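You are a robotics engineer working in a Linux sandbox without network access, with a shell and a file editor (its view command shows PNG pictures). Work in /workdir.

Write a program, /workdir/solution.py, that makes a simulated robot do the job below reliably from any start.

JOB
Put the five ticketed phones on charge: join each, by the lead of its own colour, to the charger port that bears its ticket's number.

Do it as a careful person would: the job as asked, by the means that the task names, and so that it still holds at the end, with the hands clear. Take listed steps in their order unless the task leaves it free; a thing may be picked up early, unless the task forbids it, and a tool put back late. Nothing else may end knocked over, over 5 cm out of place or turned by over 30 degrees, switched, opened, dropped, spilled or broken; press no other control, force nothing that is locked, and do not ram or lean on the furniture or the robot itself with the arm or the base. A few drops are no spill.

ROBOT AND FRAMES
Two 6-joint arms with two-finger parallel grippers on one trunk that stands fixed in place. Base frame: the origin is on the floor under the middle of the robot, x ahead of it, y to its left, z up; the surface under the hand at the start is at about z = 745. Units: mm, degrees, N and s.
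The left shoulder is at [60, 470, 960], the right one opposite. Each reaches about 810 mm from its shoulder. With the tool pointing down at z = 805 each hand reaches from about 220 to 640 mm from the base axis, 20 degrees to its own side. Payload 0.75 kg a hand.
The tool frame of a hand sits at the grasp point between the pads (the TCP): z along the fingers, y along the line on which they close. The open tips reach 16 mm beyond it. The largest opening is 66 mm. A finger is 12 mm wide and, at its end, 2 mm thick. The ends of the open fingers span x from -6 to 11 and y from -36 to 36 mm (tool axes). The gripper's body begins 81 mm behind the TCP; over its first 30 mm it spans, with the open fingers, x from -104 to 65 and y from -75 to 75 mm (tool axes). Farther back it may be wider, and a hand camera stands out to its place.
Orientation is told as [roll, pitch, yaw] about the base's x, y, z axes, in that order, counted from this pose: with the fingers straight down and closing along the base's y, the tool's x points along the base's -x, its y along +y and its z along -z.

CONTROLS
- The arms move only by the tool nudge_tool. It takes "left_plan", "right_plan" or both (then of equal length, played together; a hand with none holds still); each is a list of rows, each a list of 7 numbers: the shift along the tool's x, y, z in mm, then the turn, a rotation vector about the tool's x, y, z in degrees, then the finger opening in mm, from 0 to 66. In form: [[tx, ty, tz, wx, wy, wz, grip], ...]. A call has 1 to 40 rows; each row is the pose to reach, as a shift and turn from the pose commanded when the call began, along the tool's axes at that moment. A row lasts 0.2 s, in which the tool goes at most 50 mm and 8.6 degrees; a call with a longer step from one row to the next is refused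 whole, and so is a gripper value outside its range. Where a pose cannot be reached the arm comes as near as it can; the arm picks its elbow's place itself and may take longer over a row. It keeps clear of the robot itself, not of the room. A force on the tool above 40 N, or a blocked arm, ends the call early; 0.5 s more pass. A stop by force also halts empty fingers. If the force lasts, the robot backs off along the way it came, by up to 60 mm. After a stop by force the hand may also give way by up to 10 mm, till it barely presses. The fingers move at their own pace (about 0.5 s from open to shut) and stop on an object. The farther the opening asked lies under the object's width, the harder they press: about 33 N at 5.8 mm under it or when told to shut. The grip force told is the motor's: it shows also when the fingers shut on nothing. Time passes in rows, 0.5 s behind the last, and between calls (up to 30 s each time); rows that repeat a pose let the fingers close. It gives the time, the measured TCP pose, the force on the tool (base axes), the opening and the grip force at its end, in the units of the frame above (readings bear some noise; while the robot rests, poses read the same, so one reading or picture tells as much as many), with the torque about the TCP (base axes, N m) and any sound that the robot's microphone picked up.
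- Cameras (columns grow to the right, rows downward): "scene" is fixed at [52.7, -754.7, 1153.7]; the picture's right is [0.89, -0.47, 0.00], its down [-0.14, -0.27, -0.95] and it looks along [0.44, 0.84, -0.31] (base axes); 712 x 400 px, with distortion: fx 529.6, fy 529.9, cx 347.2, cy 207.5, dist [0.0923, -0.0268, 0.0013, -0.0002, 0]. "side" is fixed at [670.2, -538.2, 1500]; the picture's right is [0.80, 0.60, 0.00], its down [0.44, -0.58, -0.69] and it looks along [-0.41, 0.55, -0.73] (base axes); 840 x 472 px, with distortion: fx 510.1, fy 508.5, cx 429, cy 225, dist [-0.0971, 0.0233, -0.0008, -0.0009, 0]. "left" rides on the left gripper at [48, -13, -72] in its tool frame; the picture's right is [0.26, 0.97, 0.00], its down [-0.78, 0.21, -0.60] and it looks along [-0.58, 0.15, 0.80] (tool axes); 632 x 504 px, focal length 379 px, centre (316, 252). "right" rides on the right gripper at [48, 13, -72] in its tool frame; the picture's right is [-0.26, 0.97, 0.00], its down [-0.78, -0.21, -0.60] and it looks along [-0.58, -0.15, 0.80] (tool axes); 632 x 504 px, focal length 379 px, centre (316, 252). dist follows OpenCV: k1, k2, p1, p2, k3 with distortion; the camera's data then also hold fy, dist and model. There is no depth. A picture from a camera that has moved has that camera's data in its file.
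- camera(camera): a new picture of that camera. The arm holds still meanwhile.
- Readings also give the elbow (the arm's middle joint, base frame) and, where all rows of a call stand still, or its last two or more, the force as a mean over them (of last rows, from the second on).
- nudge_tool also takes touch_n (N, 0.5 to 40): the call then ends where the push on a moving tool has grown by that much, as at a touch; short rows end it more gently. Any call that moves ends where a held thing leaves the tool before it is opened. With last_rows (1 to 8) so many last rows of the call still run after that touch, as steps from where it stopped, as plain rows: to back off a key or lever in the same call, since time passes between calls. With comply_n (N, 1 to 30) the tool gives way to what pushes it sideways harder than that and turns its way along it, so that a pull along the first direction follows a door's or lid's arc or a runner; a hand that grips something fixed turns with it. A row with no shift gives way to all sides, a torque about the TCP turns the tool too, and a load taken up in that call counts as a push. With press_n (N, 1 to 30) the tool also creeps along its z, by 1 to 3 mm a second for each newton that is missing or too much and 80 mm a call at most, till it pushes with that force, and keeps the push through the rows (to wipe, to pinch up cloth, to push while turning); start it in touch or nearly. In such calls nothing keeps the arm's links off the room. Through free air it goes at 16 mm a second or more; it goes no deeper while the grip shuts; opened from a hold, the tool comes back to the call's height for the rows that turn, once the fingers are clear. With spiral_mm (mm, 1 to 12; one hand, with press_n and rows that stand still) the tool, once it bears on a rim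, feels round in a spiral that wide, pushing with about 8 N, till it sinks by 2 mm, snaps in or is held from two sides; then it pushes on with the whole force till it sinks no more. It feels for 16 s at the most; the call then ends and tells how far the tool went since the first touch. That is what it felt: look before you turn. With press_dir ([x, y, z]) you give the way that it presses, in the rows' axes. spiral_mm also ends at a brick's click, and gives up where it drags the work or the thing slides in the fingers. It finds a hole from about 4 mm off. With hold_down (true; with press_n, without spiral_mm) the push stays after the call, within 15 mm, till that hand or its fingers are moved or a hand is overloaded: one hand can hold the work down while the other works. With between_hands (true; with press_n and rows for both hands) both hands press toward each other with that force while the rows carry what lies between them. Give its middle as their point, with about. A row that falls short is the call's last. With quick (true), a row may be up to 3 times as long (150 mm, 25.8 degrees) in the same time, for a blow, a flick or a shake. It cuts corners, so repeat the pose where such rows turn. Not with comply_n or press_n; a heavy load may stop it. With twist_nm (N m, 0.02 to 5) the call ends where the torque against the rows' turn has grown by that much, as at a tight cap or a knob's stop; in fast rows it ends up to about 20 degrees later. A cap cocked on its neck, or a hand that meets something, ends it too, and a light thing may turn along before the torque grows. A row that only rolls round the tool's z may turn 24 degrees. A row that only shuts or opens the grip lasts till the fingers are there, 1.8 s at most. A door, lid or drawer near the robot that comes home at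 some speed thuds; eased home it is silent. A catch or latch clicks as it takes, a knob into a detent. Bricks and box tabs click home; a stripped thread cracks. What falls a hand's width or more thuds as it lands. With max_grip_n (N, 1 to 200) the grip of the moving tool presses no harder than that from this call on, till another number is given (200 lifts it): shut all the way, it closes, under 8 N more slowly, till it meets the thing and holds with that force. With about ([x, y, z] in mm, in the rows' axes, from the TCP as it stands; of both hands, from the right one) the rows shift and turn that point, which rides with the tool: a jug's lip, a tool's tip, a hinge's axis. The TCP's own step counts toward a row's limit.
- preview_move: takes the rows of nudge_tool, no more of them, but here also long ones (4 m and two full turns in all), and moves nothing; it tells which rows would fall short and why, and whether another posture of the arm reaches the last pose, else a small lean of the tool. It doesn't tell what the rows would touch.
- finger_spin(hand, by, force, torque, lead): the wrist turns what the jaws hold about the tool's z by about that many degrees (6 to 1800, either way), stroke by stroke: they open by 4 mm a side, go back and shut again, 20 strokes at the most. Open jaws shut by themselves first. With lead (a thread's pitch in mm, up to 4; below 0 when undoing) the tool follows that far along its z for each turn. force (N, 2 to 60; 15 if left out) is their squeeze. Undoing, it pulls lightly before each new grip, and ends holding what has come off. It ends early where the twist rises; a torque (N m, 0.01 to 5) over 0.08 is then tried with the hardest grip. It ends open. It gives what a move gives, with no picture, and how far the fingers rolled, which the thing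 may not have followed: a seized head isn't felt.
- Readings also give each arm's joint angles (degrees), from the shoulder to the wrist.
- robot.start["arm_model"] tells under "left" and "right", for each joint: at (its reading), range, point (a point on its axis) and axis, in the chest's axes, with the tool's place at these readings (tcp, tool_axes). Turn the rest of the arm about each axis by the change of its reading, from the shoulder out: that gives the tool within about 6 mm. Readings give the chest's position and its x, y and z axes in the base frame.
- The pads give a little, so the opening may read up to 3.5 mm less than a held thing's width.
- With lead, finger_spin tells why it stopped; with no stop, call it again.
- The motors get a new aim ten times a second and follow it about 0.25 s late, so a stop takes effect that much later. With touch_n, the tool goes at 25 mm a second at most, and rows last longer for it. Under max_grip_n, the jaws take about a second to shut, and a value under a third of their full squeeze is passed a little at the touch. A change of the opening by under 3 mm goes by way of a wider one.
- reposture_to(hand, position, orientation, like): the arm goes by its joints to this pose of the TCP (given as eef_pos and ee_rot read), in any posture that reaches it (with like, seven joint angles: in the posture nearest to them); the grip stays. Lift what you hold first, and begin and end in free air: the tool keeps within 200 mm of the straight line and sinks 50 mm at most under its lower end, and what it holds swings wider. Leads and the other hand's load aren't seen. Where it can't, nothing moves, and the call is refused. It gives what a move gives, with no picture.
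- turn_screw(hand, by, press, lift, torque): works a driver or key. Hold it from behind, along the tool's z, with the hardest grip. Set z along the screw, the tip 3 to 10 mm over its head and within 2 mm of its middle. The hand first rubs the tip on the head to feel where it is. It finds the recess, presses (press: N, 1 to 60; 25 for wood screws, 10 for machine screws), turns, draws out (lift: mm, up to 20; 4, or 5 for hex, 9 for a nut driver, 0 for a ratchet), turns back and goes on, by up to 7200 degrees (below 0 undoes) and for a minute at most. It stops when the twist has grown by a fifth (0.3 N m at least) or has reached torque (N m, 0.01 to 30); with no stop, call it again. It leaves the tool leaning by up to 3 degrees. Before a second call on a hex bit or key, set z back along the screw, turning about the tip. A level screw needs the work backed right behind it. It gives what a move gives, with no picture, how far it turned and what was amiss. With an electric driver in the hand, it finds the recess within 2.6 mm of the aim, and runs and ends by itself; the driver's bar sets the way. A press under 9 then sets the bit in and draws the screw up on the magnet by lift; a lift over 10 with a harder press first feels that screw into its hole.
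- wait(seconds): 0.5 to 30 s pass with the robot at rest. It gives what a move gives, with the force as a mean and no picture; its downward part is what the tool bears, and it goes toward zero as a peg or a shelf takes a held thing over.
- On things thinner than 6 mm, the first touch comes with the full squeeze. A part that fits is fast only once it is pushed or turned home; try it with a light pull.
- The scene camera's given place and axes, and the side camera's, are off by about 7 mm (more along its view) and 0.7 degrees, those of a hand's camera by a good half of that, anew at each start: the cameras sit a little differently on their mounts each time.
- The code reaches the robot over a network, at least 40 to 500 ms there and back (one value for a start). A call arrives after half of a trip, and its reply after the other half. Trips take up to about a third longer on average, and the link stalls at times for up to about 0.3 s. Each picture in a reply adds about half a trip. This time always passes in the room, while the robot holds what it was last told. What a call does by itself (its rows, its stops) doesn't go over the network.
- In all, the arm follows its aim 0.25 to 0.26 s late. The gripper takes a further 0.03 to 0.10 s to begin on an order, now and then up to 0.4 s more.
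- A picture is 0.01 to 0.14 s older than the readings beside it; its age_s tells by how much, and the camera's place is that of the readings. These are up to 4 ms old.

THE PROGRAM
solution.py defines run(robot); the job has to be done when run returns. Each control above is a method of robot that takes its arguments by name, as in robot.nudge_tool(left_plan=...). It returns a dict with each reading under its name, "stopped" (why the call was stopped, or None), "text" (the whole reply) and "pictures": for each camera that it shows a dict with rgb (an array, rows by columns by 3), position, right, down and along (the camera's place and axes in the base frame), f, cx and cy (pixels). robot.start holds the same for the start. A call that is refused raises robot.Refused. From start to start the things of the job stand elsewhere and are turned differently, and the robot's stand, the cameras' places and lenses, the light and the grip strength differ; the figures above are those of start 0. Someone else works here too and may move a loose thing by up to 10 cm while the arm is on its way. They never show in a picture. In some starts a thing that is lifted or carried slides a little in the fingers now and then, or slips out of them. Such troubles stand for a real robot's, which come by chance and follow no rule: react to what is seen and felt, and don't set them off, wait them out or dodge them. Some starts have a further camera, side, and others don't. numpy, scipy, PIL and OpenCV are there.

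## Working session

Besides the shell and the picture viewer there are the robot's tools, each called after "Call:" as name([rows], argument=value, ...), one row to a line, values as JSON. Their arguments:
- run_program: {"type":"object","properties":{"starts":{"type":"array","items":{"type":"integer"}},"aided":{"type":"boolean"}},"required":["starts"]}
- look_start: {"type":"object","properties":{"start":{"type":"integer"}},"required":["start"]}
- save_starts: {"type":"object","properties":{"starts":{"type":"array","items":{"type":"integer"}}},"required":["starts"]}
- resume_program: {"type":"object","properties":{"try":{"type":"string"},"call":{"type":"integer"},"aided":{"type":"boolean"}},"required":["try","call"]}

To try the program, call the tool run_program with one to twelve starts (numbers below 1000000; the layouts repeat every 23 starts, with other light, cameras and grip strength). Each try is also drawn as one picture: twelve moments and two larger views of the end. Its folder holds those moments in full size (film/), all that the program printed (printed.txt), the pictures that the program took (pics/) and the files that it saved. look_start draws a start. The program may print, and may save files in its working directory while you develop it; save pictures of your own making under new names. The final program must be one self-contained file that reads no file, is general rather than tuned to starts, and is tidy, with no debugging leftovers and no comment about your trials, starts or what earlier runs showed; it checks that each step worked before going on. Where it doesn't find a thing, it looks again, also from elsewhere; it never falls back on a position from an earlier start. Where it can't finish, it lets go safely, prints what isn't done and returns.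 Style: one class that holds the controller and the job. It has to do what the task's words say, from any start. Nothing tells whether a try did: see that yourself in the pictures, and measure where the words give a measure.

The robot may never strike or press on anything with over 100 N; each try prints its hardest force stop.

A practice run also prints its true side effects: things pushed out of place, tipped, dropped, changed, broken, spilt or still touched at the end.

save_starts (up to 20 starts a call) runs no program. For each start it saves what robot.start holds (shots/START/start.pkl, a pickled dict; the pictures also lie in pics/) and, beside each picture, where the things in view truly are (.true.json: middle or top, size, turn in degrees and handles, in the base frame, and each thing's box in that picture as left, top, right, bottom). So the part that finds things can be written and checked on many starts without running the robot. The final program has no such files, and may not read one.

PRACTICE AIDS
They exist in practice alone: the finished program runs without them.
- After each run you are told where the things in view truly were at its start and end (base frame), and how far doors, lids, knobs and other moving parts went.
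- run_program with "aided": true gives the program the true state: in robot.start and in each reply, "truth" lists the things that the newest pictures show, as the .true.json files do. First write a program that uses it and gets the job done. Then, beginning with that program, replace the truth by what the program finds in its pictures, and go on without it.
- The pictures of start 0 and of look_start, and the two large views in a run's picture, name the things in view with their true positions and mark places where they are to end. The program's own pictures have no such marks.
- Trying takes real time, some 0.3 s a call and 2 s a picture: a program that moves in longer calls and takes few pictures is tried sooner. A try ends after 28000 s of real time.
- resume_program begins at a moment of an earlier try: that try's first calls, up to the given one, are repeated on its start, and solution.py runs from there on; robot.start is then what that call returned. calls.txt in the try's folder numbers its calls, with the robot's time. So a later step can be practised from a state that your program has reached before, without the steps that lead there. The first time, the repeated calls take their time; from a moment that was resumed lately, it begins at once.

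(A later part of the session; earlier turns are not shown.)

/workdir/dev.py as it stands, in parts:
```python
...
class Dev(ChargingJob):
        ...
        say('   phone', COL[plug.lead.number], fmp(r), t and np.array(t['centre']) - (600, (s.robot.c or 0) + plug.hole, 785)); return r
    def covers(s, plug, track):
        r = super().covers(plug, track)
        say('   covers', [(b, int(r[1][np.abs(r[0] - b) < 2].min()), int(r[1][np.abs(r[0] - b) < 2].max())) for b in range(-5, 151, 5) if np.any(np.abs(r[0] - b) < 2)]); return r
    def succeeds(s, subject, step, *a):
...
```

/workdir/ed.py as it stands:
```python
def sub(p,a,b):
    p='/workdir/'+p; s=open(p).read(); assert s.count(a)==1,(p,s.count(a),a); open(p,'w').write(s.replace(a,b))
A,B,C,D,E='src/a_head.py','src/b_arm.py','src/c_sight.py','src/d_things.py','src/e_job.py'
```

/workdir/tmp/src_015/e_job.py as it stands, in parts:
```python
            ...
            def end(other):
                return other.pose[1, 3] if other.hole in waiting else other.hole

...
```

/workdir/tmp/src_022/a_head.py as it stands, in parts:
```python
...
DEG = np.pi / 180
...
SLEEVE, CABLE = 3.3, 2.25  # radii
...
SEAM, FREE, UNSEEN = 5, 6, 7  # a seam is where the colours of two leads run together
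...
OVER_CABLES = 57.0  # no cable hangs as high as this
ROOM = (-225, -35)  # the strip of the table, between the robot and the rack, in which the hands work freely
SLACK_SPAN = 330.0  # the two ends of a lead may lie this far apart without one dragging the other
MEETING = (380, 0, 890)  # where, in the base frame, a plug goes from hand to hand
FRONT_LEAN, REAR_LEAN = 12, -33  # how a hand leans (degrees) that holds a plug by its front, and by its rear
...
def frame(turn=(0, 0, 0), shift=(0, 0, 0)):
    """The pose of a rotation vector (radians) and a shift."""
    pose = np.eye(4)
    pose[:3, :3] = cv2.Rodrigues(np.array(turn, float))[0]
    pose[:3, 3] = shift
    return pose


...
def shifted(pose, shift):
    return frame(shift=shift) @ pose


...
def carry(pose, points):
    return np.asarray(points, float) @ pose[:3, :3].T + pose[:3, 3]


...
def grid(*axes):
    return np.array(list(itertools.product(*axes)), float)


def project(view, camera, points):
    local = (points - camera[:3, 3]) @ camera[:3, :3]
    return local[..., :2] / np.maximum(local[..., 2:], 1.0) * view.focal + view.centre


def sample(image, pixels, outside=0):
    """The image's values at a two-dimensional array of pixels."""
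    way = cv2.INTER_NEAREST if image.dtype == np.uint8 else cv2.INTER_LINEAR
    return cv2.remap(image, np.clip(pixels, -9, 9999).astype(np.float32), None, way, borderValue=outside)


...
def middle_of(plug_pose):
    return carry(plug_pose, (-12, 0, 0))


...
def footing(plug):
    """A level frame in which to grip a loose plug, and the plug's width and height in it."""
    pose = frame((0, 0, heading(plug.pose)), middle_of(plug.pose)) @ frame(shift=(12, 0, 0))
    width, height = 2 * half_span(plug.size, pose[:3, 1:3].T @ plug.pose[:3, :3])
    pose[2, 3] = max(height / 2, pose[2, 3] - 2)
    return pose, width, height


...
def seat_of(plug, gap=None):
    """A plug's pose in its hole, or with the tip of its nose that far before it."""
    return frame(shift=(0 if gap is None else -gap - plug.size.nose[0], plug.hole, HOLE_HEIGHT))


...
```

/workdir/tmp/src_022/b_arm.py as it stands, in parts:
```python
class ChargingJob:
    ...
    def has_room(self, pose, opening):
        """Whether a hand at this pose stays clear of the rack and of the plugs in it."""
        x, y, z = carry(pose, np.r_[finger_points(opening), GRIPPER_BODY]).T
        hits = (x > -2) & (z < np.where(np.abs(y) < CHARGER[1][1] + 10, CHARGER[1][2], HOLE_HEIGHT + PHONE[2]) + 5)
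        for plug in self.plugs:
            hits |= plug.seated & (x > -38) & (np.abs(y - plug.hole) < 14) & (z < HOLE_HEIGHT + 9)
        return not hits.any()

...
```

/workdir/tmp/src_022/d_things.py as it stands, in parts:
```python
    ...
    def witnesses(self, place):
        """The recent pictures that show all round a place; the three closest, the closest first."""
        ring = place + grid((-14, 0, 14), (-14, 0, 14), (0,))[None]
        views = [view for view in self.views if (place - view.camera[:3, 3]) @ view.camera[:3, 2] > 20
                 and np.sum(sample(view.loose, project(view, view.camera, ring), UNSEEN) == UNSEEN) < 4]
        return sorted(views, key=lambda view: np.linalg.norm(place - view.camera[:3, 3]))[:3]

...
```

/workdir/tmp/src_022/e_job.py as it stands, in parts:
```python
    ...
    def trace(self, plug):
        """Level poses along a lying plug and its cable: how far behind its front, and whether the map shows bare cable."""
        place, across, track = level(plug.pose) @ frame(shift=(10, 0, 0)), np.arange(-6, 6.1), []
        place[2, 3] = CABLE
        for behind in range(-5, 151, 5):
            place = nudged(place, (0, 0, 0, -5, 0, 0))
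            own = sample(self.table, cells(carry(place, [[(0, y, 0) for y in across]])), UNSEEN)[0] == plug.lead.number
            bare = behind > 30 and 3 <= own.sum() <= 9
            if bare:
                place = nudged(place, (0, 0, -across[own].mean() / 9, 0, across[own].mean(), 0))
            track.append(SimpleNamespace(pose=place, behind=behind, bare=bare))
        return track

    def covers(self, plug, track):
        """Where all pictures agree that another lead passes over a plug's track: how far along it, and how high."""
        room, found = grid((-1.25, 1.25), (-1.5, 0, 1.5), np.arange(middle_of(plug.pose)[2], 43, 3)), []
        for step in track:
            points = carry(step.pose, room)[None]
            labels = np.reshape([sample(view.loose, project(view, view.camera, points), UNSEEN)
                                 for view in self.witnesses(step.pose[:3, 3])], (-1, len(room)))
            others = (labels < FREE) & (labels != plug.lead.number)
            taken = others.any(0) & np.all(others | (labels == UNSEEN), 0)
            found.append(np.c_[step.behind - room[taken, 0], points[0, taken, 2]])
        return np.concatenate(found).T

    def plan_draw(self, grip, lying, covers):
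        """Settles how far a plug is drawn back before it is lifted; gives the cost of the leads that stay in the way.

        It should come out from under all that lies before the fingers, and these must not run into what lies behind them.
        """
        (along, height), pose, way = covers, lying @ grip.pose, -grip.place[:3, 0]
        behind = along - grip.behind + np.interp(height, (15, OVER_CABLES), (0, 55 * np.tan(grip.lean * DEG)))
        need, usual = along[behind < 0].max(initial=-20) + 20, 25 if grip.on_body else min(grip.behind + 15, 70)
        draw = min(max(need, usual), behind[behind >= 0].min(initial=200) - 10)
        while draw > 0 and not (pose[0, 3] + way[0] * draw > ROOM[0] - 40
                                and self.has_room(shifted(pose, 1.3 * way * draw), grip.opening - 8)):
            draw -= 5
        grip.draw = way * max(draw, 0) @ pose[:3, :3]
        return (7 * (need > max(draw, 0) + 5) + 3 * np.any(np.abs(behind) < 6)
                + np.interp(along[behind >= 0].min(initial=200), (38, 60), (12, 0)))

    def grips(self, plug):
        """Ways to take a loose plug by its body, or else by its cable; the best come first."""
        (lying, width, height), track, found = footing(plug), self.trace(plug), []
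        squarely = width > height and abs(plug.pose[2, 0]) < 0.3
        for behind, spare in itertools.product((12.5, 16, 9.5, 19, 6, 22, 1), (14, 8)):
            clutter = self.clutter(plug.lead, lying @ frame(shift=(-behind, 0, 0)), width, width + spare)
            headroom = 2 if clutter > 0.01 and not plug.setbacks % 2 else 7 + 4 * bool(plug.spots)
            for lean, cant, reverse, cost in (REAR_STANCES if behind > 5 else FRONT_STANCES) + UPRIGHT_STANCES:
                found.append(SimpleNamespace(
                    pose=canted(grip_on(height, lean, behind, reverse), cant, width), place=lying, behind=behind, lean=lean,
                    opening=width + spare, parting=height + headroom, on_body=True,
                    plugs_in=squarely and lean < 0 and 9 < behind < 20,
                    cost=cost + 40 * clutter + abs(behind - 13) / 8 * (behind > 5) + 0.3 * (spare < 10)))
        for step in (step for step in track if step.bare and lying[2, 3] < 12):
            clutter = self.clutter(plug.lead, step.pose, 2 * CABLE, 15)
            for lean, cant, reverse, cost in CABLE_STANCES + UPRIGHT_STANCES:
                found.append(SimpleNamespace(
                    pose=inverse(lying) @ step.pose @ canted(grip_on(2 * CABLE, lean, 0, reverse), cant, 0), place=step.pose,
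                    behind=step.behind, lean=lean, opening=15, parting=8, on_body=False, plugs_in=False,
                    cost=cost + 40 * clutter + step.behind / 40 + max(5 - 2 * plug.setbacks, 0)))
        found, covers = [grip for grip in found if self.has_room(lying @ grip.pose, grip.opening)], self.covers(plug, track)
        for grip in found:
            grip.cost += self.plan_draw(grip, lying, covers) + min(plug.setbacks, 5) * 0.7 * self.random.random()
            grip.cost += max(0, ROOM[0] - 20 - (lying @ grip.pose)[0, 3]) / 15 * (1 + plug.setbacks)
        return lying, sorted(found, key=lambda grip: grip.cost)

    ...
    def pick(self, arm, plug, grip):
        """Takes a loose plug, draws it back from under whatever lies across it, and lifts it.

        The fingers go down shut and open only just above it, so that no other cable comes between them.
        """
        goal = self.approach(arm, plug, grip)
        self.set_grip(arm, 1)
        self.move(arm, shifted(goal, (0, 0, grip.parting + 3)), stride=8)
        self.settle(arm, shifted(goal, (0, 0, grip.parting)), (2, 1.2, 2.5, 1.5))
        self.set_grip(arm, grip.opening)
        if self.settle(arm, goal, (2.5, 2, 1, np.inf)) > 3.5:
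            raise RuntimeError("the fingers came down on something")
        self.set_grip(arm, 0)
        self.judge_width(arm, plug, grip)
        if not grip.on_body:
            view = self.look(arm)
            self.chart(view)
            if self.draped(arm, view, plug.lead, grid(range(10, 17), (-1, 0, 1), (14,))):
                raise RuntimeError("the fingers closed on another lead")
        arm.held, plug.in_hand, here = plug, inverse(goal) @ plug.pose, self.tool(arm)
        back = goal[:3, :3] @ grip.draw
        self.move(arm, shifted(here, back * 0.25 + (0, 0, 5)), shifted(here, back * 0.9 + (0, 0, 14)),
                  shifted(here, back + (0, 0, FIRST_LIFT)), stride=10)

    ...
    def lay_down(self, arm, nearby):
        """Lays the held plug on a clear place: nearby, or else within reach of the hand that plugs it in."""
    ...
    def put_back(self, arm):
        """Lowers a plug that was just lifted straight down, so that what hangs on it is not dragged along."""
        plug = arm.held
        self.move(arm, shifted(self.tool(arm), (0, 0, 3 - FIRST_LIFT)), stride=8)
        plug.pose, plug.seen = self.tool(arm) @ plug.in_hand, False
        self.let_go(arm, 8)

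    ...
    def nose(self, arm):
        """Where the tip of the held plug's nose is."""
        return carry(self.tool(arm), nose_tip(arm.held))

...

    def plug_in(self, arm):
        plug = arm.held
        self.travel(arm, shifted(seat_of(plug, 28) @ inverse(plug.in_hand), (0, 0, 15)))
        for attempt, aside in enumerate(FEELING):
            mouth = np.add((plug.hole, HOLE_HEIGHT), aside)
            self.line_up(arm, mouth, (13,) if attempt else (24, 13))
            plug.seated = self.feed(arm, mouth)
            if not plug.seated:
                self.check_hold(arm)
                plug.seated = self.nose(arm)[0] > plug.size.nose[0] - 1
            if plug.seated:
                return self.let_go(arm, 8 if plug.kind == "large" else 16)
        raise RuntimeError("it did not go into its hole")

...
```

```bash
cd /workdir && for r in "020_start10:small yellow" "020_start3:small blue" "022_start5:large blue"; do f=runs/${r%%:*}/notes.txt; n=$(grep -n "FEED.*${r##*:}.* no " $f | head -1 | cut -d: -f1); echo == $r; sed -n "$((n-9)),$((n+9))p" $f | cut -c1-190; done; sed -n '199,206p' runs/022_start2/calls.txt | cut -c1-300; grep -h " FEED.*large.*SNAP" runs/02[0-2]_*/notes.txt | sed 's/.*to \[ *//' | awk '{print $1}' | sort -n | awk '{a[NR]=$1} END{print a[1],a[int(NR*.1)],a[int(NR/2)],a[int(NR*.9)],a[NR]}'
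```

```text
== 020_start10:small yellow
      #700 tip [ 6.  -0.1  0. ] F [-14.3   3.8   6.8] M [100.  90.  60.] e [-0.9  0.7 -1.3 -0.7 -0.8  0.2] w 11.7
      #701 tip [ 5.9  0.1 -0.4] F [-17.6   2.5   6.9] M [100. 150.  20.] e [-1.1  0.6 -1.4 -1.1 -1.   0.2] w 11.7
      #702 tip [ 5.9  0.  -0.5] F [-19.5   3.1   6.4] M [ 70. 250.  80.] e [-1.3  0.4 -1.7 -1.2 -1.1  0.3] w 11.7
      #703 tip [ 6.   0.1 -0.5] F [-20.9   3.9   5.8] M [ 80. 200. -20.] e [-1.5  0.3 -1.9 -1.4 -1.2  0.5] w 11.7
      #704 tip [ 6.   0.1 -0.5] F [-22.8   3.4   4.2] M [ 60. 250.  10.] e [-1.8  0.1 -2.1 -1.4 -1.4  0.4] w 11.7
      #705 tip [ 6.   0.1 -0.6] F [-24.5   4.    4.1] M [  0. 350.  10.] e [-2.  -0.1 -2.3 -1.5 -1.6  0. ] w 11.7
      #706 tip [ 6.1  0.1 -0.5] F [-25.9   4.5   4.2] M [ 90. 280.  30.] e [-2.2 -0.2 -2.5 -1.7 -1.8 -0.1] w 11.7
      #707 tip [ 6.2  0.1 -0.5] F [-28.    4.9   2.2] M [ 70. 450.  40.] e [-2.3 -0.3 -2.8 -1.8 -1.9  0.3] w 11.7
      #708 tip [ 6.2 -0.5 -0.5] F [-4.1  0.1  4.6] M [ 30. -20.  20.] e [-0.1  0.  -0.2  0.2 -0.6 -0.2] w 11.7
 FEED left small yellow [0. 0.] from [-3.  -0.6  0.5] to [ 6.2 -0.5 -0.5] no False calls 20
  #709 look l 37 [-0.1  0.   0. ] [-0.   0.1  0.5]
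 held True [-18.   -0.4  15.7] [  1.9 -26.2  -0.9] 0.74 [  0.5 129.6  39.9] [-0.3 -3.5  1.1] TRUE [  0.7 129.2  40. ] yaw 1.0 tilt 91 z[35. 44.]
 grip 27.7 -> 27.3 0.0 F [-0.2 -0.2  0.6]
  #711 l t1260 [-39.3 130.1 111.1] [  1.7 -29.4   0.7] want [  168 -1030   245] miss [-27  21  12  65  18 -42] F [ 2.4 -1.  -1. ] w 27.3 j5 27 
CK 711 t1260 INSPECT
  #712 l t1264 [-197.2  215.9  217.9] [ 0.3 -0.6  0.1] want [-1013 -2930   860] miss [ 46 -51  10 -56   2  75] F [ 1.7 -0.5  0. ] w 27.3 j5 68 
  #713 r t1267 [ -70.6 -309.9  149.3] [-0.  -4.8  0.2] want [ 1869  4307 -4530] miss [  0   6   2  13   5 -22] F [-1.6 -2.3 -0.2] w 65.6 j5 68 
  #714 look r 47 [-0.1 -0.   0. ] [-0.   0.1  0.1]
   seat small purple (np.float64(1.0), np.float64(1.076481059614336)) TRUE [  -0.3 -310.2   39. ] yaw -1.0 tilt 94 z[34. 44.]
== 020_start3:small blue
      #852 tip [ 5.3 -0.6  0.1] F [-9.9 -5.3  2.4] M [-20.  90. -10.] e [-1.9  0.8 -0.8 -0.7 -0.6  0.2] w 11.7
      #853 tip [5.5 0.1 0.2] F [-11.2  -5.6   0.2] M [ 10.  70. -60.] e [-2.4  0.6 -0.7 -1.3 -0.7  0.5] w 11.7
      #854 tip [ 7.  -0.8  0.8] F [-10.6  -4.3  -0.8] M [  0. 160. -20.] e [-2.8  0.5 -0.8 -1.3 -0.9  0.2] w 11.7
      #855 tip [ 7.3 -0.8  0.2] F [-16.4  -7.1  -0.7] M [  0. 130.  10.] e [-2.9  0.5 -0.8 -1.2 -1.1  0.2] w 11.7
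      #856 tip [ 7.6 -0.3  0.2] F [-19.7  -8.5   0.9] M [  0. 170.  10.] e [-3.4  0.4 -0.7 -1.6 -1.4  0.2] w 11.7
      #857 tip [ 7.8 -0.3  0.2] F [-22.6 -10.    3.1] M [-60. 170. -40.] e [-3.9  0.4 -1.1 -1.8 -1.7  0.2] w 11.7
      #858 tip [ 8.  -0.5  0.2] F [-25.5 -11.5   3.1] M [ -60.  170. -120.] e [-4.3  0.4 -1.2 -2.1 -2.   0.2] w 11.7
      #859 tip [ 8.  -0.5  0.1] F [-26.3 -13.8   3.7] M [ -40.  200. -120.] e [-4.8  0.4 -1.5 -2.4 -2.1  0.2] w 11.7
      #860 tip [7.7 0.8 0. ] F [-4.6 -3.2  4.6] M [-160.   60.  -50.] e [-0.1  0.  -0.1  0.2 -0.7  0.3] w 11.7
 FEED right small blue [0. 0.] from [-3.2 -0.1 -0.1] to [7.7 0.8 0. ] no False calls 19
  #861 look r 24 [0. 0. 0.] [ 0.4 -0.1 -0.2]
 held True [-14.    0.3  11.7] [ -1.2 -29.9  -0. ] 0.74 [   0.5 -128.8   39.7] [ 0.8 -1.4 -2. ] TRUE [ -17.7 -128.5   40. ] yaw 177.0 tilt 92 z[35. 44.]
 grip 27.7 -> 27.9 0.1 F [ 1.2  1.4 -0.3]
  #863 r t1587 [ -32.3 -126.   111.5] [  0.6 -32.   -2.4] want [ 177 -814  408] miss [ -6 -21  47 -47 -40  21] F [ 3.   3.5 -1.5] w 27.9 j5 55 
TRIED small blue True t1587
CK 863 t1587 ADVANCE large yellow
  #864 r t1593 [-195.7 -470.2  218. ] [-0.1 -1.  -0.1] want [-3293 -6029  6349] miss [ -3 -11  -7 -52 -71  27] F [0.7 0.4 0.5] w 27.9 j5 66 
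  #865 l t1596 [-138.2   -9.3  123. ] [ 0.1 -0.4 -0.2] want [ 2867  4532 -4537] miss [  3  -7  55 -38 -65   1] F [-1.8  2.2 -0.1] w 65.7 j5 69 
  #866 look l 65 [ 0. -0. -0.] [-0.1 -0.  -0.1]
== 022_start5:large blue
      #559 tip [ 2.6 -0.2  0.1] F [-5.1  1.6 -0.7] M [-10. 210.  70.] e [-2.5  0.9 -1.1 -0.9  0.2 -0.3] w 15.7
      #560 tip [ 2.9 -0.1  0.1] F [-9.9 -0.9 -0.4] M [ 40. 140.  70.] e [-2.9  0.8 -1.1 -1.2  0.1 -0.2] w 15.7
      #561 tip [3.6 0.6 0.1] F [-8.4 -0.6 -0.2] M [-20. 230. -10.] e [-3.4  0.6 -0.9 -1.6 -0.1 -0.1] w 15.7
      #562 tip [3.8 0.6 0.3] F [-9.4 -1.9 -0.3] M [ 90. 170.  30.] e [-3.5  0.8 -1.3 -1.4 -0.1 -0.2] w 15.7
      #563 tip [4.6 0.5 0.2] F [-10.6   0.1  -0.4] M [ 70. 230.  80.] e [-3.9  0.7 -1.4 -1.7  0.1 -0.4] w 15.7
      #564 tip [4.8 0.5 0.2] F [-12.1  -1.6   0.4] M [ 60. 250.  50.] e [-4.   0.6 -1.1 -1.7 -0.  -0.4] w 15.7
      #565 tip [5.1 0.5 0.1] F [-13.7  -1.8   0. ] M [110. 280. 100.] e [-4.5  0.6 -1.4 -1.9 -0.  -0.3] w 15.7
      #566 tip [5.3 0.8 0.1] F [-13.8  -1.7   0.1] M [ 60. 290. -10.] e [-5.   0.5 -1.4 -2.2 -0.  -0.2] w 15.7
      #567 tip [6.4 0.1 0.5] F [3.4 3.4 0.6] M [-60. -90.  50.] e [ 0.1  0.1 -0.2  0.4  0.7 -0.2] w 15.7
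 FEED right large blue [0. 0.] from [-2.4  0.1  0.1] to [6.4 0.1 0.5] no False calls 19
  #568 look r 22 [ 0. -0.  0.] [-0.  -0.  -0.1]
 held True [-24.4   0.   16.1] [  0.4 -36.8  -0.3] 0.97 [ -3.  -62.1  40.2] [ 2.2 -1.7 -1.3] TRUE [-19.4 -61.9  40. ] yaw 179.0 tilt 92 z[34. 45.]
  #569 r t939 [-49.  -58.9  56.7] [  1.1 -36.9  -0.7] want [ 138 -155  224] miss [ 32 -14  21  -9 -41  59] F [2.7 2.4 0.5] w 16.3 j5 51 
  #570 look r 42 [0. 0. 0.] [ 0.1 -0.   0. ]
 held True [-26.2   0.6  16.3] [ -1.3 -40.2  -0.9] 0.9 [-23.9 -58.6  39. ] [1.9 3.3 1.7] TRUE [-41.4 -59.3  39. ] yaw 182.0 tilt 87 z[34. 45.]
  #571 r t940 [-38.7 -66.   57.6] [  1.  -37.   -1.9] want [-74  21 -62] miss [-35  20 -35  10  49 -25] F [-2.3 -4.   0.4] w 16.3 j5 52 
     trim to [ -7.5 -62.   40. ] off [ 3.  -3.8 -0.5]
  #572 r t941 [-38.5 -61.1  57.9] [  1.6 -37.2  -1.9] want [   2   62 -118] miss [ 17 -11  19  12 -13 -16] F [-2.5 -4.6  0.8] w 16.3 j5 52 
     trim to [ -2.2 -62.   40. ] off [-2.   1.5 -0.1]
199 369.6 s nudge_tool
200 370.8 s nudge_tool
201 372.0 s nudge_tool
202 373.1 s nudge_tool
203 374.3 s nudge_tool
204 375.5 s nudge_tool
205 376.9 s nudge_tool
206 377.2 s camera
6.5 7.2 8.2 9.1 10.8
```

```bash
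cd /workdir && grep -n "heard\|TRIED\|SETBACK\|FEED\|INSPECTED" runs/020_start3/notes.txt | cut -c1-150 | sed -n 1,70p; grep -n "heard\|TRIED\|SETBACK\|FEED\|INSPECTED" runs/020_start10/notes.txt | cut -c1-150 | tail -22
```

```text
140:    heard 88 ['heard: snap']
143: FEED right small blue [0. 0.] from [-1.5 -0.2  0.3] to [5.  1.2 0.3] SNAP True calls 12
146:TRIED small blue True t176
223:    heard 141 ['heard: snap']
226: FEED left large blue [0. 0.] from [-2.4  1.1 -2.2] to [ 8.6 -0.6 -0.1] SNAP True calls 13
229:TRIED large blue True t251
286:    heard 183 ['heard: snap']
289: FEED left large red [0. 0.] from [-2.4  0.1 -0.3] to [ 8.7  0.1 -0.2] SNAP True calls 17
292:TRIED large red True t306
347:    heard 223 ['heard: snap']
350: FEED left small red [0. 0.] from [-2.   0.4 -0.1] to [3.9 0.3 0.3] SNAP True calls 15
353:TRIED small red True t359
406:    heard 261 ['heard: snap']
409: FEED right small purple [0. 0.] from [-1.5 -0.4  0.5] to [5.4 0.3 0.7] SNAP True calls 12
412:TRIED small purple True t412
462:SETBACK large purple RuntimeError('it is not held as it should be')
473:TRIED large purple False t483
511:TRIED large purple False t530
571:    heard 362 ['heard: snap']
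574: FEED left large purple [0. 0.] from [-2.2 -0.4  0.3] to [8.6 0.2 0.2] SNAP True calls 16
577:TRIED large purple True t593
608:SETBACK small green RuntimeError('the fingers came down on something')
614:TRIED small green False t637
641:SETBACK small green RuntimeError('the fingers came down on something')
647:TRIED small green False t673
708: FEED right small green [0. 0.] from [-1.6  0.2  0.5] to [ 1.   1.  -2.1] no False calls 17
744:    heard 470 ['heard: snap']
747: FEED right small green [0. 0.] from [-2.7  0.   1.8] to [ 7.9 -0.3  0.4] SNAP True calls 16
750:TRIED small green True t763
792:SETBACK large green RuntimeError('the fingers did not close on it alone')
798:TRIED large green False t815
826:SETBACK large green RuntimeError('the fingers did not close on it alone')
832:TRIED large green False t846
844:SETBACK large green RuntimeError('no hand reaches it')
848:TRIED large green False t859
860:SETBACK large green RuntimeError('no hand reaches it')
864:TRIED large green False t872
899:SETBACK large green RuntimeError('the fingers did not close on it alone')
905:TRIED large green False t913
938:SETBACK large green RuntimeError('the fingers closed on another lead')
944:TRIED large green False t952
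977:TRIED large green False t984
1057:SETBACK large green RuntimeError('the fingers came down on something')
1063:TRIED large green False t1142
1138:SETBACK large green RuntimeError('the fingers came down on something')
1144:TRIED large green False t1284
1187:TRIED large green False t1348
1214:SETBACK large yellow RuntimeError('the fingers came down on something')
1220:TRIED large yellow False t1388
1250:    heard 765 ['heard: pop']
1301:INSPECTED ['large green', 'small blue', 'large yellow', 'small yellow']
1302:TRIED large yellow False t1474
1393: FEED right small blue [0. 0.] from [-3.2 -0.1 -0.1] to [7.7 0.8 0. ] no False calls 19
1398:TRIED small blue True t1587
1458:    heard 905 ['heard: snap']
1461: FEED left large yellow [0. 0.] from [-1.9 -0.3 -0.1] to [ 8.6 -0.5  0.1] SNAP True calls 18
1464:TRIED large yellow True t1650
1546:    heard 960 ['heard: snap']
1549: FEED left small yellow [0. 0.] from [-1.3 -0.1  0.3] to [6.2 0.  1. ] SNAP True calls 12
1552:TRIED small yellow True t1739
1590:TRIED large green False t1778
1656:    heard 1028 ['heard: snap']
1659: FEED left large green [0. 0.] from [-2.5 -0.5  0.2] to [ 9.3 -0.1  0.4] SNAP True calls 15
1701:INSPECTED []
1702:TRIED large green True t1877
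500:TRIED small green False t518
585:    heard 375 ['heard: snap']
588: FEED right small green [0. 0.] from [-1.8 -0.1 -0.1] to [5.7 0.4 1.9] SNAP True calls 15
591:TRIED small green True t615
644:    heard 415 ['heard: snap']
647: FEED left large green [0. 0.] from [-1.7 -0.  -0.2] to [8.5 0.  0.7] SNAP True calls 16
650:TRIED large green True t676
685:TRIED large yellow False t726
738:    heard 475 ['heard: snap']
741: FEED left large yellow [0. 0.] from [-1.7  0.6  0.1] to [ 8.1 -0.   0.2] SNAP True calls 14
744:TRIED large yellow True t787
789:SETBACK small yellow RuntimeError('it is not held as it should be')
800:TRIED small yellow False t861
854:    heard 549 ['heard: snap']
857: FEED left small yellow [0. 0.] from [-2.7 -0.3 -0.3] to [3.8 0.6 0.1] SNAP True calls 17
899:INSPECTED ['small yellow']
900:TRIED small yellow False t964
1029:SETBACK small yellow RuntimeError('it was not found')
1033:TRIED small yellow False t1198
1093: FEED left small yellow [0. 0.] from [-3.  -0.6  0.5] to [ 6.2 -0.5 -0.5] no False calls 20
1131:INSPECTED []
1132:TRIED small yellow True t1296
```

```bash
cd /workdir && cat > tmp/e1.py <<'EOF'
import sys; sys.path.insert(0,'/workdir')
from ed import *
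sub(E,'''        """Where all pictures agree that another lead passes over a plug's track: how far along it, and how high."""
        room, found = grid((-1.25, 1.25), (-1.5, 0, 1.5), np.arange(middle_of(plug.pose)[2], 43, 3)), []
        for step in track:
            points = carry(step.pose, room)[None]
            labels = np.reshape([sample(view.loose, project(view, view.camera, points), UNSEEN)
                                 for view in self.witnesses(step.pose[:3, 3])], (-1, len(room)))
            others = (labels < FREE) & (labels != plug.lead.number)
            taken = others.any(0) & np.all(others | (labels == UNSEEN), 0)
            found.append(np.c_[step.behind - room[taken, 0], points[0, taken, 2]])
        return np.concatenate(found).T

    def plan_draw(self, grip, lying, covers):
        """Settles how far a plug is drawn back before it is lifted; gives the cost of the leads that stay in the way.

        It should come out from under all that lies before the fingers, and these must not run into what lies behind them.
        """
        (along, height), pose, way = covers, lying @ grip.pose, -grip.place[:3, 0]
        behind = along - grip.behind + np.interp(height, (15, OVER_CABLES), (0, 55 * np.tan(grip.lean * DEG)))
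        need, usual = along[behind < 0].max(initial=-20) + 20, 25 if grip.on_body else min(grip.behind + 15, 70)
        draw = min(max(need, usual), behind[behind >= 0].min(initial=200) - 10)
        while draw > 0 and not (pose[0, 3] + way[0] * draw > ROOM[0] - 40
                                and self.has_room(shifted(pose, 1.3 * way * draw), grip.opening - 8)):
            draw -= 5
        grip.draw = way * max(draw, 0) @ pose[:3, :3]
        return (7 * (need > max(draw, 0) + 5) + 3 * np.any(np.abs(behind) < 6)
                + np.interp(along[behind >= 0].min(initial=200), (38, 60), (12, 0)))
''','''        """Where another lead passes over a track: how far along it, and how high.

        All pictures have to agree on the place, and in one of them the lead has to hide the track near it.
        """
        room, found, hidden = grid((-1.25, 1.25), (-1.5, 0, 1.5), np.arange(middle_of(plug.pose)[2], 43, 3)), [], [np.inf]
        spine = (room[:, 1] == 0) & (room[:, 2] == room[0, 2])
        for step in track:
            points = carry(step.pose, room)[None]
            labels = np.reshape([sample(view.loose, project(view, view.camera, points), UNSEEN)
                                 for view in self.witnesses(step.pose[:3, 3])], (-1, len(room)))
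            others = (labels < FREE) & (labels != plug.lead.number)
            taken = others.any(0) & np.all(others | (labels == UNSEEN), 0)
            found.append(np.c_[step.behind - room[taken, 0], points[0, taken, 2]])
            if np.any(others & spine & (labels != SEAM)):
                hidden.append(step.behind)
        along, height = np.concatenate(found).T
        return np.array([along, height])[:, np.abs(along[:, None] - hidden).min(1) < 10 + height]

    def barriers(self, plug, step):
        """Where other leads cross the straight way back from a step of a plug's track."""
        ways = range(0, min(step.behind + 50, 150), 5)
        return self.covers(plug, [SimpleNamespace(pose=step.pose @ frame(shift=(-way, 0, 0)), behind=step.behind + way) for way in ways])

    def plan_draw(self, plug, grip, covers):
        """Settles how far a plug is drawn back before it is lifted; gives the cost of the leads that stay in the way.

        It should come out from under all that lies before the fingers; these must not run into what lies behind them,
        nor pull on the lead's other end.
        """
        along, pose, way = covers[0], footing(plug)[0] @ grip.pose, -grip.place[:3, 0]
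        behind, barred = (far - grip.behind + np.interp(height, (15, OVER_CABLES), (0, 55 * np.tan(grip.lean * DEG)))
                          for far, height in (covers, grip.barriers))
        need, usual = along[behind < 0].max(initial=-20) + 20, 25 if grip.on_body else min(grip.behind + 15, 70)
        draw = min(max(need, usual), barred[barred >= 0].min(initial=150) - 10)
        tether = (pose - seat_of(plug.partner))[:2, 3]
        slack = max(SLACK_SPAN - grip.behind, np.hypot(*tether) + 25) if plug.partner.seated else np.inf
        while draw > 0 and not (pose[0, 3] + way[0] * draw > ROOM[0] - 40 and np.hypot(*(tether + way[:2] * draw)) <= slack
                                and self.has_room(shifted(pose, 1.3 * way * draw), grip.opening - 8)):
            draw -= 5
        draw = max(draw, 0)
        grip.draw = way * draw @ pose[:3, :3]
        return (7 * (need > draw + 5) + 7 * (grip.behind > LOOSE_END and draw < 40) + 3 * np.any(np.abs(behind) < 6)
                + max(draw - 25, 0) / 40 + np.interp(along[behind >= 0].min(initial=200) - max(grip.behind, 20), (18, 40), (12, 0)))
''')
sub(E,'''        for behind in range(-5, 151, 5):''','''        for behind in range(-5, 171, 5):''')
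sub(E,'''            bare = behind > 30 and 3 <= own.sum() <= 9
''','''            bare = behind > 30 and 3 <= own.sum() <= 9
''')
sub(E,'''        squarely = width > height and abs(plug.pose[2, 0]) < 0.3
''','''        squarely, barriers = width > height and abs(plug.pose[2, 0]) < 0.3, self.barriers(plug, track[1])
''')
sub(E,'''                    opening=width + spare, parting=height + headroom, on_body=True,
''','''                    opening=width + spare, parting=height + headroom, on_body=True, barriers=barriers,
''')
sub(E,'''        for step in (step for step in track if step.bare and lying[2, 3] < 12):
            clutter = self.clutter(plug.lead, step.pose, 2 * CABLE, 15)
''','''        for step in (step for step in track if step.bare and step.behind <= 130 and lying[2, 3] < 12):
            clutter, barriers = self.clutter(plug.lead, step.pose, 2 * CABLE, 15), self.barriers(plug, step)
''')
sub(E,'''                    behind=step.behind, lean=lean, opening=15, parting=8, on_body=False, plugs_in=False,
''','''                    behind=step.behind, lean=lean, opening=15, parting=8, on_body=False, barriers=barriers, plugs_in=False,
''')
sub(E,'self.plan_draw(grip, lying, covers)','self.plan_draw(plug, grip, covers)')
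sub(E,'ways = range(0, min(step.behind + 50, 150), 5)','ways = range(0, min(step.behind + 90, 150), 5)')
sub(E,'''        if not grip.on_body:
            return self.lay_down(arm, nearby=True)
''','''        if not grip.on_body:
            return self.put_back(arm) if grip.behind > LOOSE_END else self.lay_down(arm, nearby=True)
''')
sub(E,'''                plug.seated = self.nose(arm)[0] > plug.size.nose[0] - 1
''','''                plug.seated = self.nose(arm)[0] > plug.size.nose[0] - 1 and (attempt > 0 or plug.kind == "small")
''')
sub(E,'''    def plug_in(self, arm):
''','''    def plug_in(self, arm):
        """Feels the held plug into its hole. One that goes into the charger without a snap is drawn out and tried anew."""
''')
sub(A,'''MEETING = ''','''LOOSE_END = 70.0  # a plug that is held by its cable farther back than this does not follow the hand
MEETING = ''')
EOF
python tmp/e1.py && sed -i 's/^    def covers(s, plug, track):/    def covers(s, plug, track):\n        if not hasattr(track[0], "bare"): return super().covers(plug, track)/' dev.py && sed -i 's/range(-5, 151, 5)/range(-5, 171, 5)/' dev.py r2.py && python r2.py 022_start7:small_yellow:600,602,604,606,608 020_start12:large_yellow:562,564,566 020_start0:small_green:360,363,366 020_start3:large_green:557,559,561
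```

```text
022_start7 [600, 602, 604, 606, 608] small yellow [ -88.8 -283.     3.8] [  0.4  -0.  -59.6] bare [35, 50, 65, 80, 95, 110, 125, 140, 155, 170]
  covers []
   ('right', 'passed', np.float64(4.4), np.float64(2.9), 'behind', 1, 'lean', 12, 'cant', 0, 'draw', np.float64(25.0)) cpu 1.1
020_start12 [562, 564, 566] large yellow [-136.9 -252.     3.4] [ 0.1 -0.5 36.7] bare [35, 50, 65, 80, 95, 110, 125, 140, 155, 170]
  covers [(5, 11, 11), (10, 17, 26), (15, 26, 35), (20, 32, 38)]
   ('right', 'laid down', np.float64(9.8), np.float64(1.6), 'behind', 19, 'lean', -18, 'cant', 0, 'draw', np.float64(39.0)) cpu 1.4
020_start0 [360, 363, 366] small green [-74.9  45.1   4.2] [-0.1  0.1  1.1] bare [40, 60, 85, 100, 115]
  covers [(15, 6, 15), (20, 9, 27), (25, 18, 36), (30, 6, 42), (35, 6, 21), (40, 6, 30), (45, 6, 36), (50, 9, 39), (55, 33, 42), (60, 33, 42), (65, 6, 39), (70, 6, 30), (75, 6, 39), (80, 21, 42), (85, 42, 42)]
   ('right', 'laid down', np.float64(14.2), np.float64(10.2), 'behind', 85, 'lean', -25, 'cant', 0, 'draw', np.float64(104.0)) cpu 0.6
020_start3 [557, 559, 561] large green [  -9.9 -174.3    5.4] [ 0.  -2.2 50.4] bare [35, 65, 85, 100, 115, 135, 150]
  covers [(40, 7, 7), (45, 7, 25), (50, 7, 34), (55, 7, 19), (60, 13, 25), (65, 28, 28), (70, 7, 40), (75, 10, 16), (95, 13, 16), (100, 19, 19)]
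   ('right', 'laid down', np.float64(16.3), np.float64(10.8), 'behind', 115, 'lean', 0, 'cant', 0, 'draw', np.float64(119.0)) cpu 1.0
```

```bash
cd /workdir && python - <<'EOF'
from ed import *
sub(E,'''        ways = range(0, min(step.behind + 90, 150), 5)
        return self.covers(plug, [SimpleNamespace(pose=step.pose @ frame(shift=(-way, 0, 0)), behind=step.behind + way) for way in ways])
''','''        return self.covers(plug, [SimpleNamespace(pose=step.pose @ frame(shift=(-way, 0, 0)), behind=step.behind + way)
                                  for way in range(0, 151, 5)])
''')
EOF
grep -n "leg .*CABLE" runs/022_*/notes.txt runs/020_*/notes.txt | wc -l; python r2.py 022_start7:small_yellow:600,602,604,606,608 020_start12:large_yellow:562,564,566 020_start0:small_green:360,363,366 020_start3:large_green:557,559,561; for f in runs/022_start*/notes.txt; do awk -v f=$f '/ADVANCE/{name=$(NF-1)"_"$NF; ns=""} / look /{n=substr($1,2); ns=ns","n} / leg /{last=$0} /approach/{if (last ~ /CABLE/) print f, name, ns, last}' $f; done | cut -c1-220
```

```text
62
022_start7 [600, 602, 604, 606, 608] small yellow [ -88.8 -283.     3.8] [  0.4  -0.  -59.6] bare [35, 50, 65, 80, 95, 110, 125, 140, 155, 170]
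  covers []
   ('right', 'passed', np.float64(4.4), np.float64(2.9), 'behind', 1, 'lean', 12, 'cant', 0, 'draw', np.float64(25.0)) cpu 1.0
020_start12 [562, 564, 566] large yellow [-136.9 -252.     3.4] [ 0.1 -0.5 36.7] bare [35, 50, 65, 80, 95, 110, 125, 140, 155, 170]
  covers [(5, 11, 11), (10, 17, 26), (15, 26, 35), (20, 32, 38)]
   ('right', 'laid down', np.float64(9.8), np.float64(1.6), 'behind', 19, 'lean', -18, 'cant', 0, 'draw', np.float64(39.0)) cpu 1.3
020_start0 [360, 363, 366] small green [-74.9  45.1   4.2] [-0.1  0.1  1.1] bare [40, 60, 85, 100, 115]
  covers [(15, 6, 15), (20, 9, 27), (25, 18, 36), (30, 6, 42), (35, 6, 21), (40, 6, 30), (45, 6, 36), (50, 9, 39), (55, 33, 42), (60, 33, 42), (65, 6, 39), (70, 6, 30), (75, 6, 39), (80, 21, 42), (85, 42, 42)]
   ('right', 'laid down', np.float64(14.2), np.float64(10.2), 'behind', 85, 'lean', -25, 'cant', 0, 'draw', np.float64(104.0)) cpu 0.7
020_start3 [557, 559, 561] large green [  -9.9 -174.3    5.4] [ 0.  -2.2 50.4] bare [35, 65, 85, 100, 115, 135, 150]
  covers [(40, 7, 7), (45, 7, 25), (50, 7, 34), (55, 7, 19), (60, 13, 25), (65, 28, 28), (70, 7, 40), (75, 10, 16), (95, 13, 16), (100, 19, 19)]
   ('right', 'laid down', np.float64(16.3), np.float64(10.8), 'behind', 115, 'lean', 0, 'cant', 0, 'draw', np.float64(119.0)) cpu 0.7
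runs/022_start11/notes.txt large_purple ,358,360,362,364,366  leg right laid down cost 12.5 grip 7.0 [-51.   -0.   12.5] [ 0.   0.  -3.2] 15 behind 55 draw 70 CABLE cpu 0.6
runs/022_start12/notes.txt small_purple ,359,361,363,365  leg right laid down cost 10.6 grip 6.6 [-36.   -0.3  13. ] [0. 0. 0.] 15 behind 40 draw 55 CABLE cpu 0.3
runs/022_start13/notes.txt large_green ,189,191,193,195  leg left laid down cost 11.0 grip 7.0 [-51.    0.6  12.5] [0. 0. 0.] 15 behind 55 draw 70 CABLE cpu 0.6
runs/022_start13/notes.txt small_purple ,367,369,371,373  leg right laid down cost 11.3 grip 7.3 [-66.   -0.8  13. ] [0.  0.  6.4] 15 behind 70 draw 70 CABLE cpu 0.3
runs/022_start2/notes.txt large_red ,138,140,142,144,146  leg left laid down cost 11.5 grip 7.5 [-71.2   0.6  12.5] [0.  0.  3.2] 15 behind 75 draw 81 CABLE cpu 0.5
runs/022_start2/notes.txt large_purple ,413,415,417,419  leg right laid down cost 12.1 grip 6.6 [-36.    0.3  12.4] [ 0.  0. -0.] 15 behind 40 draw 55 CABLE cpu 0.2
runs/022_start6/notes.txt large_green ,291,293,295,297  leg left laid down cost 11.1 grip 7.1 [-56.1  -1.1  12.4] [0. 0. 0.] 15 behind 60 draw 71 CABLE cpu 0.3
runs/022_start6/notes.txt large_yellow ,469,471,473,475  leg right laid down cost 15.4 grip 9.9 [-76.    3.1  12.4] [ 0.   0.  -9.5] 15 behind 80 draw 71 CABLE cpu 0.4
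runs/022_start7/notes.txt large_yellow ,482,484,486,488  leg right laid down cost 12.7 grip 7.2 [-56.    0.6  12.5] [ 0.  0. -0.] 15 behind 60 draw 70 CABLE cpu 0.3
runs/022_start7/notes.txt small_yellow ,566,568,570,572,575  leg left laid down cost 13.8 grip 9.8 [-153.1   -2.7   15.4] [  0.  -25.   -3.2] 15 behind 150 draw 171 CABLE cpu 0.3
runs/022_start7/notes.txt small_yellow ,600,602,604,606,608,611  leg left laid down cost 12.9 grip 8.9 [-152.9   -0.6   15.4] [ -0. -25.   0.] 15 behind 150 draw 171 CABLE cpu 0.4
runs/022_start7/notes.txt large_blue ,679,681,684,687,689,691,693,695,697  leg right laid down cost 17.9 grip 13.8 [-46.   -1.1  12.5] [0.  0.  6.4] 15 behind 50 draw 26 CABLE cpu 0.5
runs/022_start7/notes.txt large_yellow ,759,761,763,765,767,769,772,775,778,781,783,785  leg left laid down cost 13.1 grip 7.1 [-56.    5.    8.6] [0.  0.  3.2] 15 behind 60 draw 71 CABLE cpu 0.4
runs/022_start7/notes.txt small_yellow ,853,855,857,860,862,865  leg left laid down cost 16.5 grip 12.5 [-60.6   7.2  13. ] [  0.    0.  -19.1] 15 behind 65 draw 30 CABLE cpu 0.3
```

View /workdir/tmp/m.png

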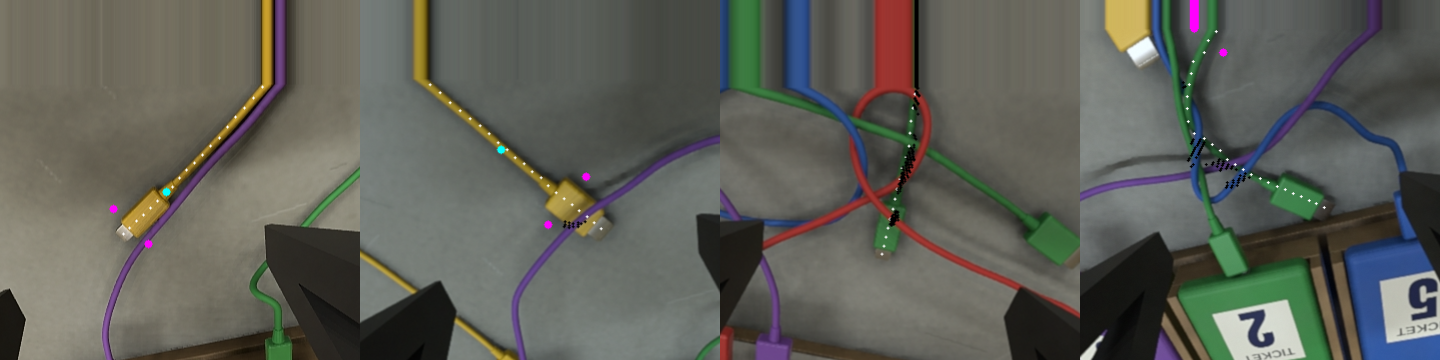

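```bash
cd /workdir && python r2.py 022_start11:large_purple:358,360,362,364 022_start12:small_purple:359,361,363 022_start13:large_green:189,191,193 022_start13:small_purple:367,369,371 022_start2:large_red:138,140,142,144 022_start2:large_purple:413,415,417 022_start6:large_green:291,293,295 022_start6:large_yellow:469,471,473 022_start7:large_yellow:482,484,486 022_start7:large_blue:679,681,684,687,689,691,693,695 022_start7:large_yellow:759,761,763,765,767,769,772,775,778,781,783 022_start7:small_yellow:853,855,857,860,862 2>&1 | sed 's/np.float64//g' | cut -c1-250
```

```text
022_start11 [358, 360, 362, 364] large purple [ -40.8 -146.     4.4] [-0.4  0.5 13.4] bare [35, 55, 70, 85, 100, 115, 130]
  covers [(40, 12, 27)]
   ('right', 'laid down', (13.6), (8.1), 'behind', 55, 'lean', 0, 'cant', 0, 'draw', (70.0)) cpu 1.0
022_start12 [359, 361, 363] small purple [ -47.5 -190.6    5.1] [ 0.1 -3.2 -1.6] bare [35, 50, 65, 80, 95, 110]
  covers [(20, 6, 18), (25, 9, 24), (30, 27, 27)]
   ('right', 'laid down', (11.4), (7.4), 'behind', 40, 'lean', 0, 'cant', 0, 'draw', (55.0)) cpu 0.7
022_start13 [189, 191, 193] large green [-146.2  115.2    3.9] [-1.4 -2.4 73.7] bare [35, 55, 70, 85, 100, 115, 130, 145, 160]
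  covers [(30, 32, 44), (35, 5, 44), (40, 5, 17), (45, 8, 20)]
   ('left', 'laid down', (12.1), (8.1), 'behind', 50, 'lean', 0, 'cant', 0, 'draw', (65.0)) cpu 1.0
022_start13 [367, 369, 371] small purple [ -53.5 -188.8    3.2] [-0.   3.1  7.7] bare [35, 55, 70, 85, 100, 115]
  covers [(35, 24, 27), (40, 12, 33), (45, 21, 24)]
   ('right', 'direct', (12.1), (12.1), 'behind', 12.5, 'lean', -33, 'cant', 0, 'draw', (1.0)) cpu 0.8
022_start2 [138, 140, 142, 144] large red [-116.7  -27.4    4.6] [ 0.4  0.7 13.7] bare [35, 65, 80, 95, 110, 125, 140, 155, 170]
  covers [(40, 7, 10), (45, 7, 19), (50, 7, 28), (55, 7, 28), (60, 19, 19), (65, 19, 28)]
   ('left', 'direct', (14.3), (14.3), 'behind', 9.5, 'lean', -33, 'cant', 0, 'draw', (21.0)) cpu 1.0
022_start2 [413, 415, 417] large purple [ -71.2 -126.4    5.1] [-0.3 -0.9 24. ] bare [35, 50, 65, 80, 100, 115, 130]
  covers [(20, 10, 19), (25, 16, 28)]
   ('right', 'laid down', (12.6), (7.1), 'behind', 35, 'lean', 0, 'cant', 0, 'draw', (50.0)) cpu 0.8
022_start6 [291, 293, 295] large green [-140.8  116.     5.3] [-0.2 -2.8 63.8] bare [35, 55, 70, 85, 100, 115, 130, 145, 160]
  covers [(25, 39, 42), (30, 42, 42), (45, 6, 12), (50, 6, 21)]
   ('left', 'laid down', (12.3), (8.3), 'behind', 60, 'lean', 0, 'cant', 0, 'draw', (71.0)) cpu 0.9
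022_start6 [469, 471, 473] large yellow [ -41.7 -327.9    3.7] [  1.   -0.8 -48.3] bare [40, 55, 70, 85, 100, 115, 130, 145]
  covers [(30, 26, 35), (35, 14, 41), (40, 17, 38), (45, 14, 32), (50, 11, 26)]
   ('right', 'laid down', (16.6), (11.1), 'behind', 80, 'lean', 0, 'cant', 0, 'draw', (71.0)) cpu 0.7
022_start7 [482, 484, 486] large yellow [ -56.1 -266.     4.4] [ 0.2  0.9 -4.2] bare [35, 55, 70, 85, 100, 115]
  covers [(35, 6, 9), (40, 6, 24), (45, 15, 21)]
   ('right', 'passed', (13.5), (12.0), 'behind', 1, 'lean', 12, 'cant', 0, 'draw', (25.0)) cpu 0.8
022_start7 [679, 681, 684, 687, 689, 691, 693, 695] large blue [-138.   -36.6    4.3] [ 0.  -0.4 46.8] bare [35, 50, 65, 80, 95, 110, 125, 140, 155, 170]
  covers [(-5, 6, 18), (0, 6, 18), (5, 6, 18), (10, 6, 21), (15, 6, 21), (20, 6, 21), (25, 9, 24), (30, 15, 27), (35, 21, 33)]
   ('right', 'laid down', (12.2), (8.2), 'behind', 60, 'lean', 0, 'cant', 0, 'draw', (70.0)) cpu 1.4
022_start7 [759, 761, 763, 765, 767, 769, 772, 775, 778, 781, 783] large yellow [-74.1   9.2  10. ] [89.7 -5.9 -1.1] bare [35, 50, 65, 80, 95, 110, 125, 140, 155, 170]
  covers [(15, 23, 32), (20, 23, 38), (30, 11, 11), (40, 11, 20), (45, 14, 23), (50, 26, 32)]
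   ('left', 'laid down', (14.3), (8.3), 'behind', 60, 'lean', 0, 'cant', 0, 'draw', (71.0)) cpu 1.5
022_start7 [853, 855, 857, 860, 862] small yellow [-179.5 -115.2    3.6] [ -0.6   3.9 -10.7] bare [45, 60, 75, 90, 105, 120, 135, 150]
  covers [(30, 6, 6), (35, 6, 12), (40, 6, 15), (45, 15, 18)]
   ('right', 'passed', (18.1), (16.6), 'behind', 1, 'lean', 12, 'cant', 0, 'draw', (20.0)) cpu 1.1
```

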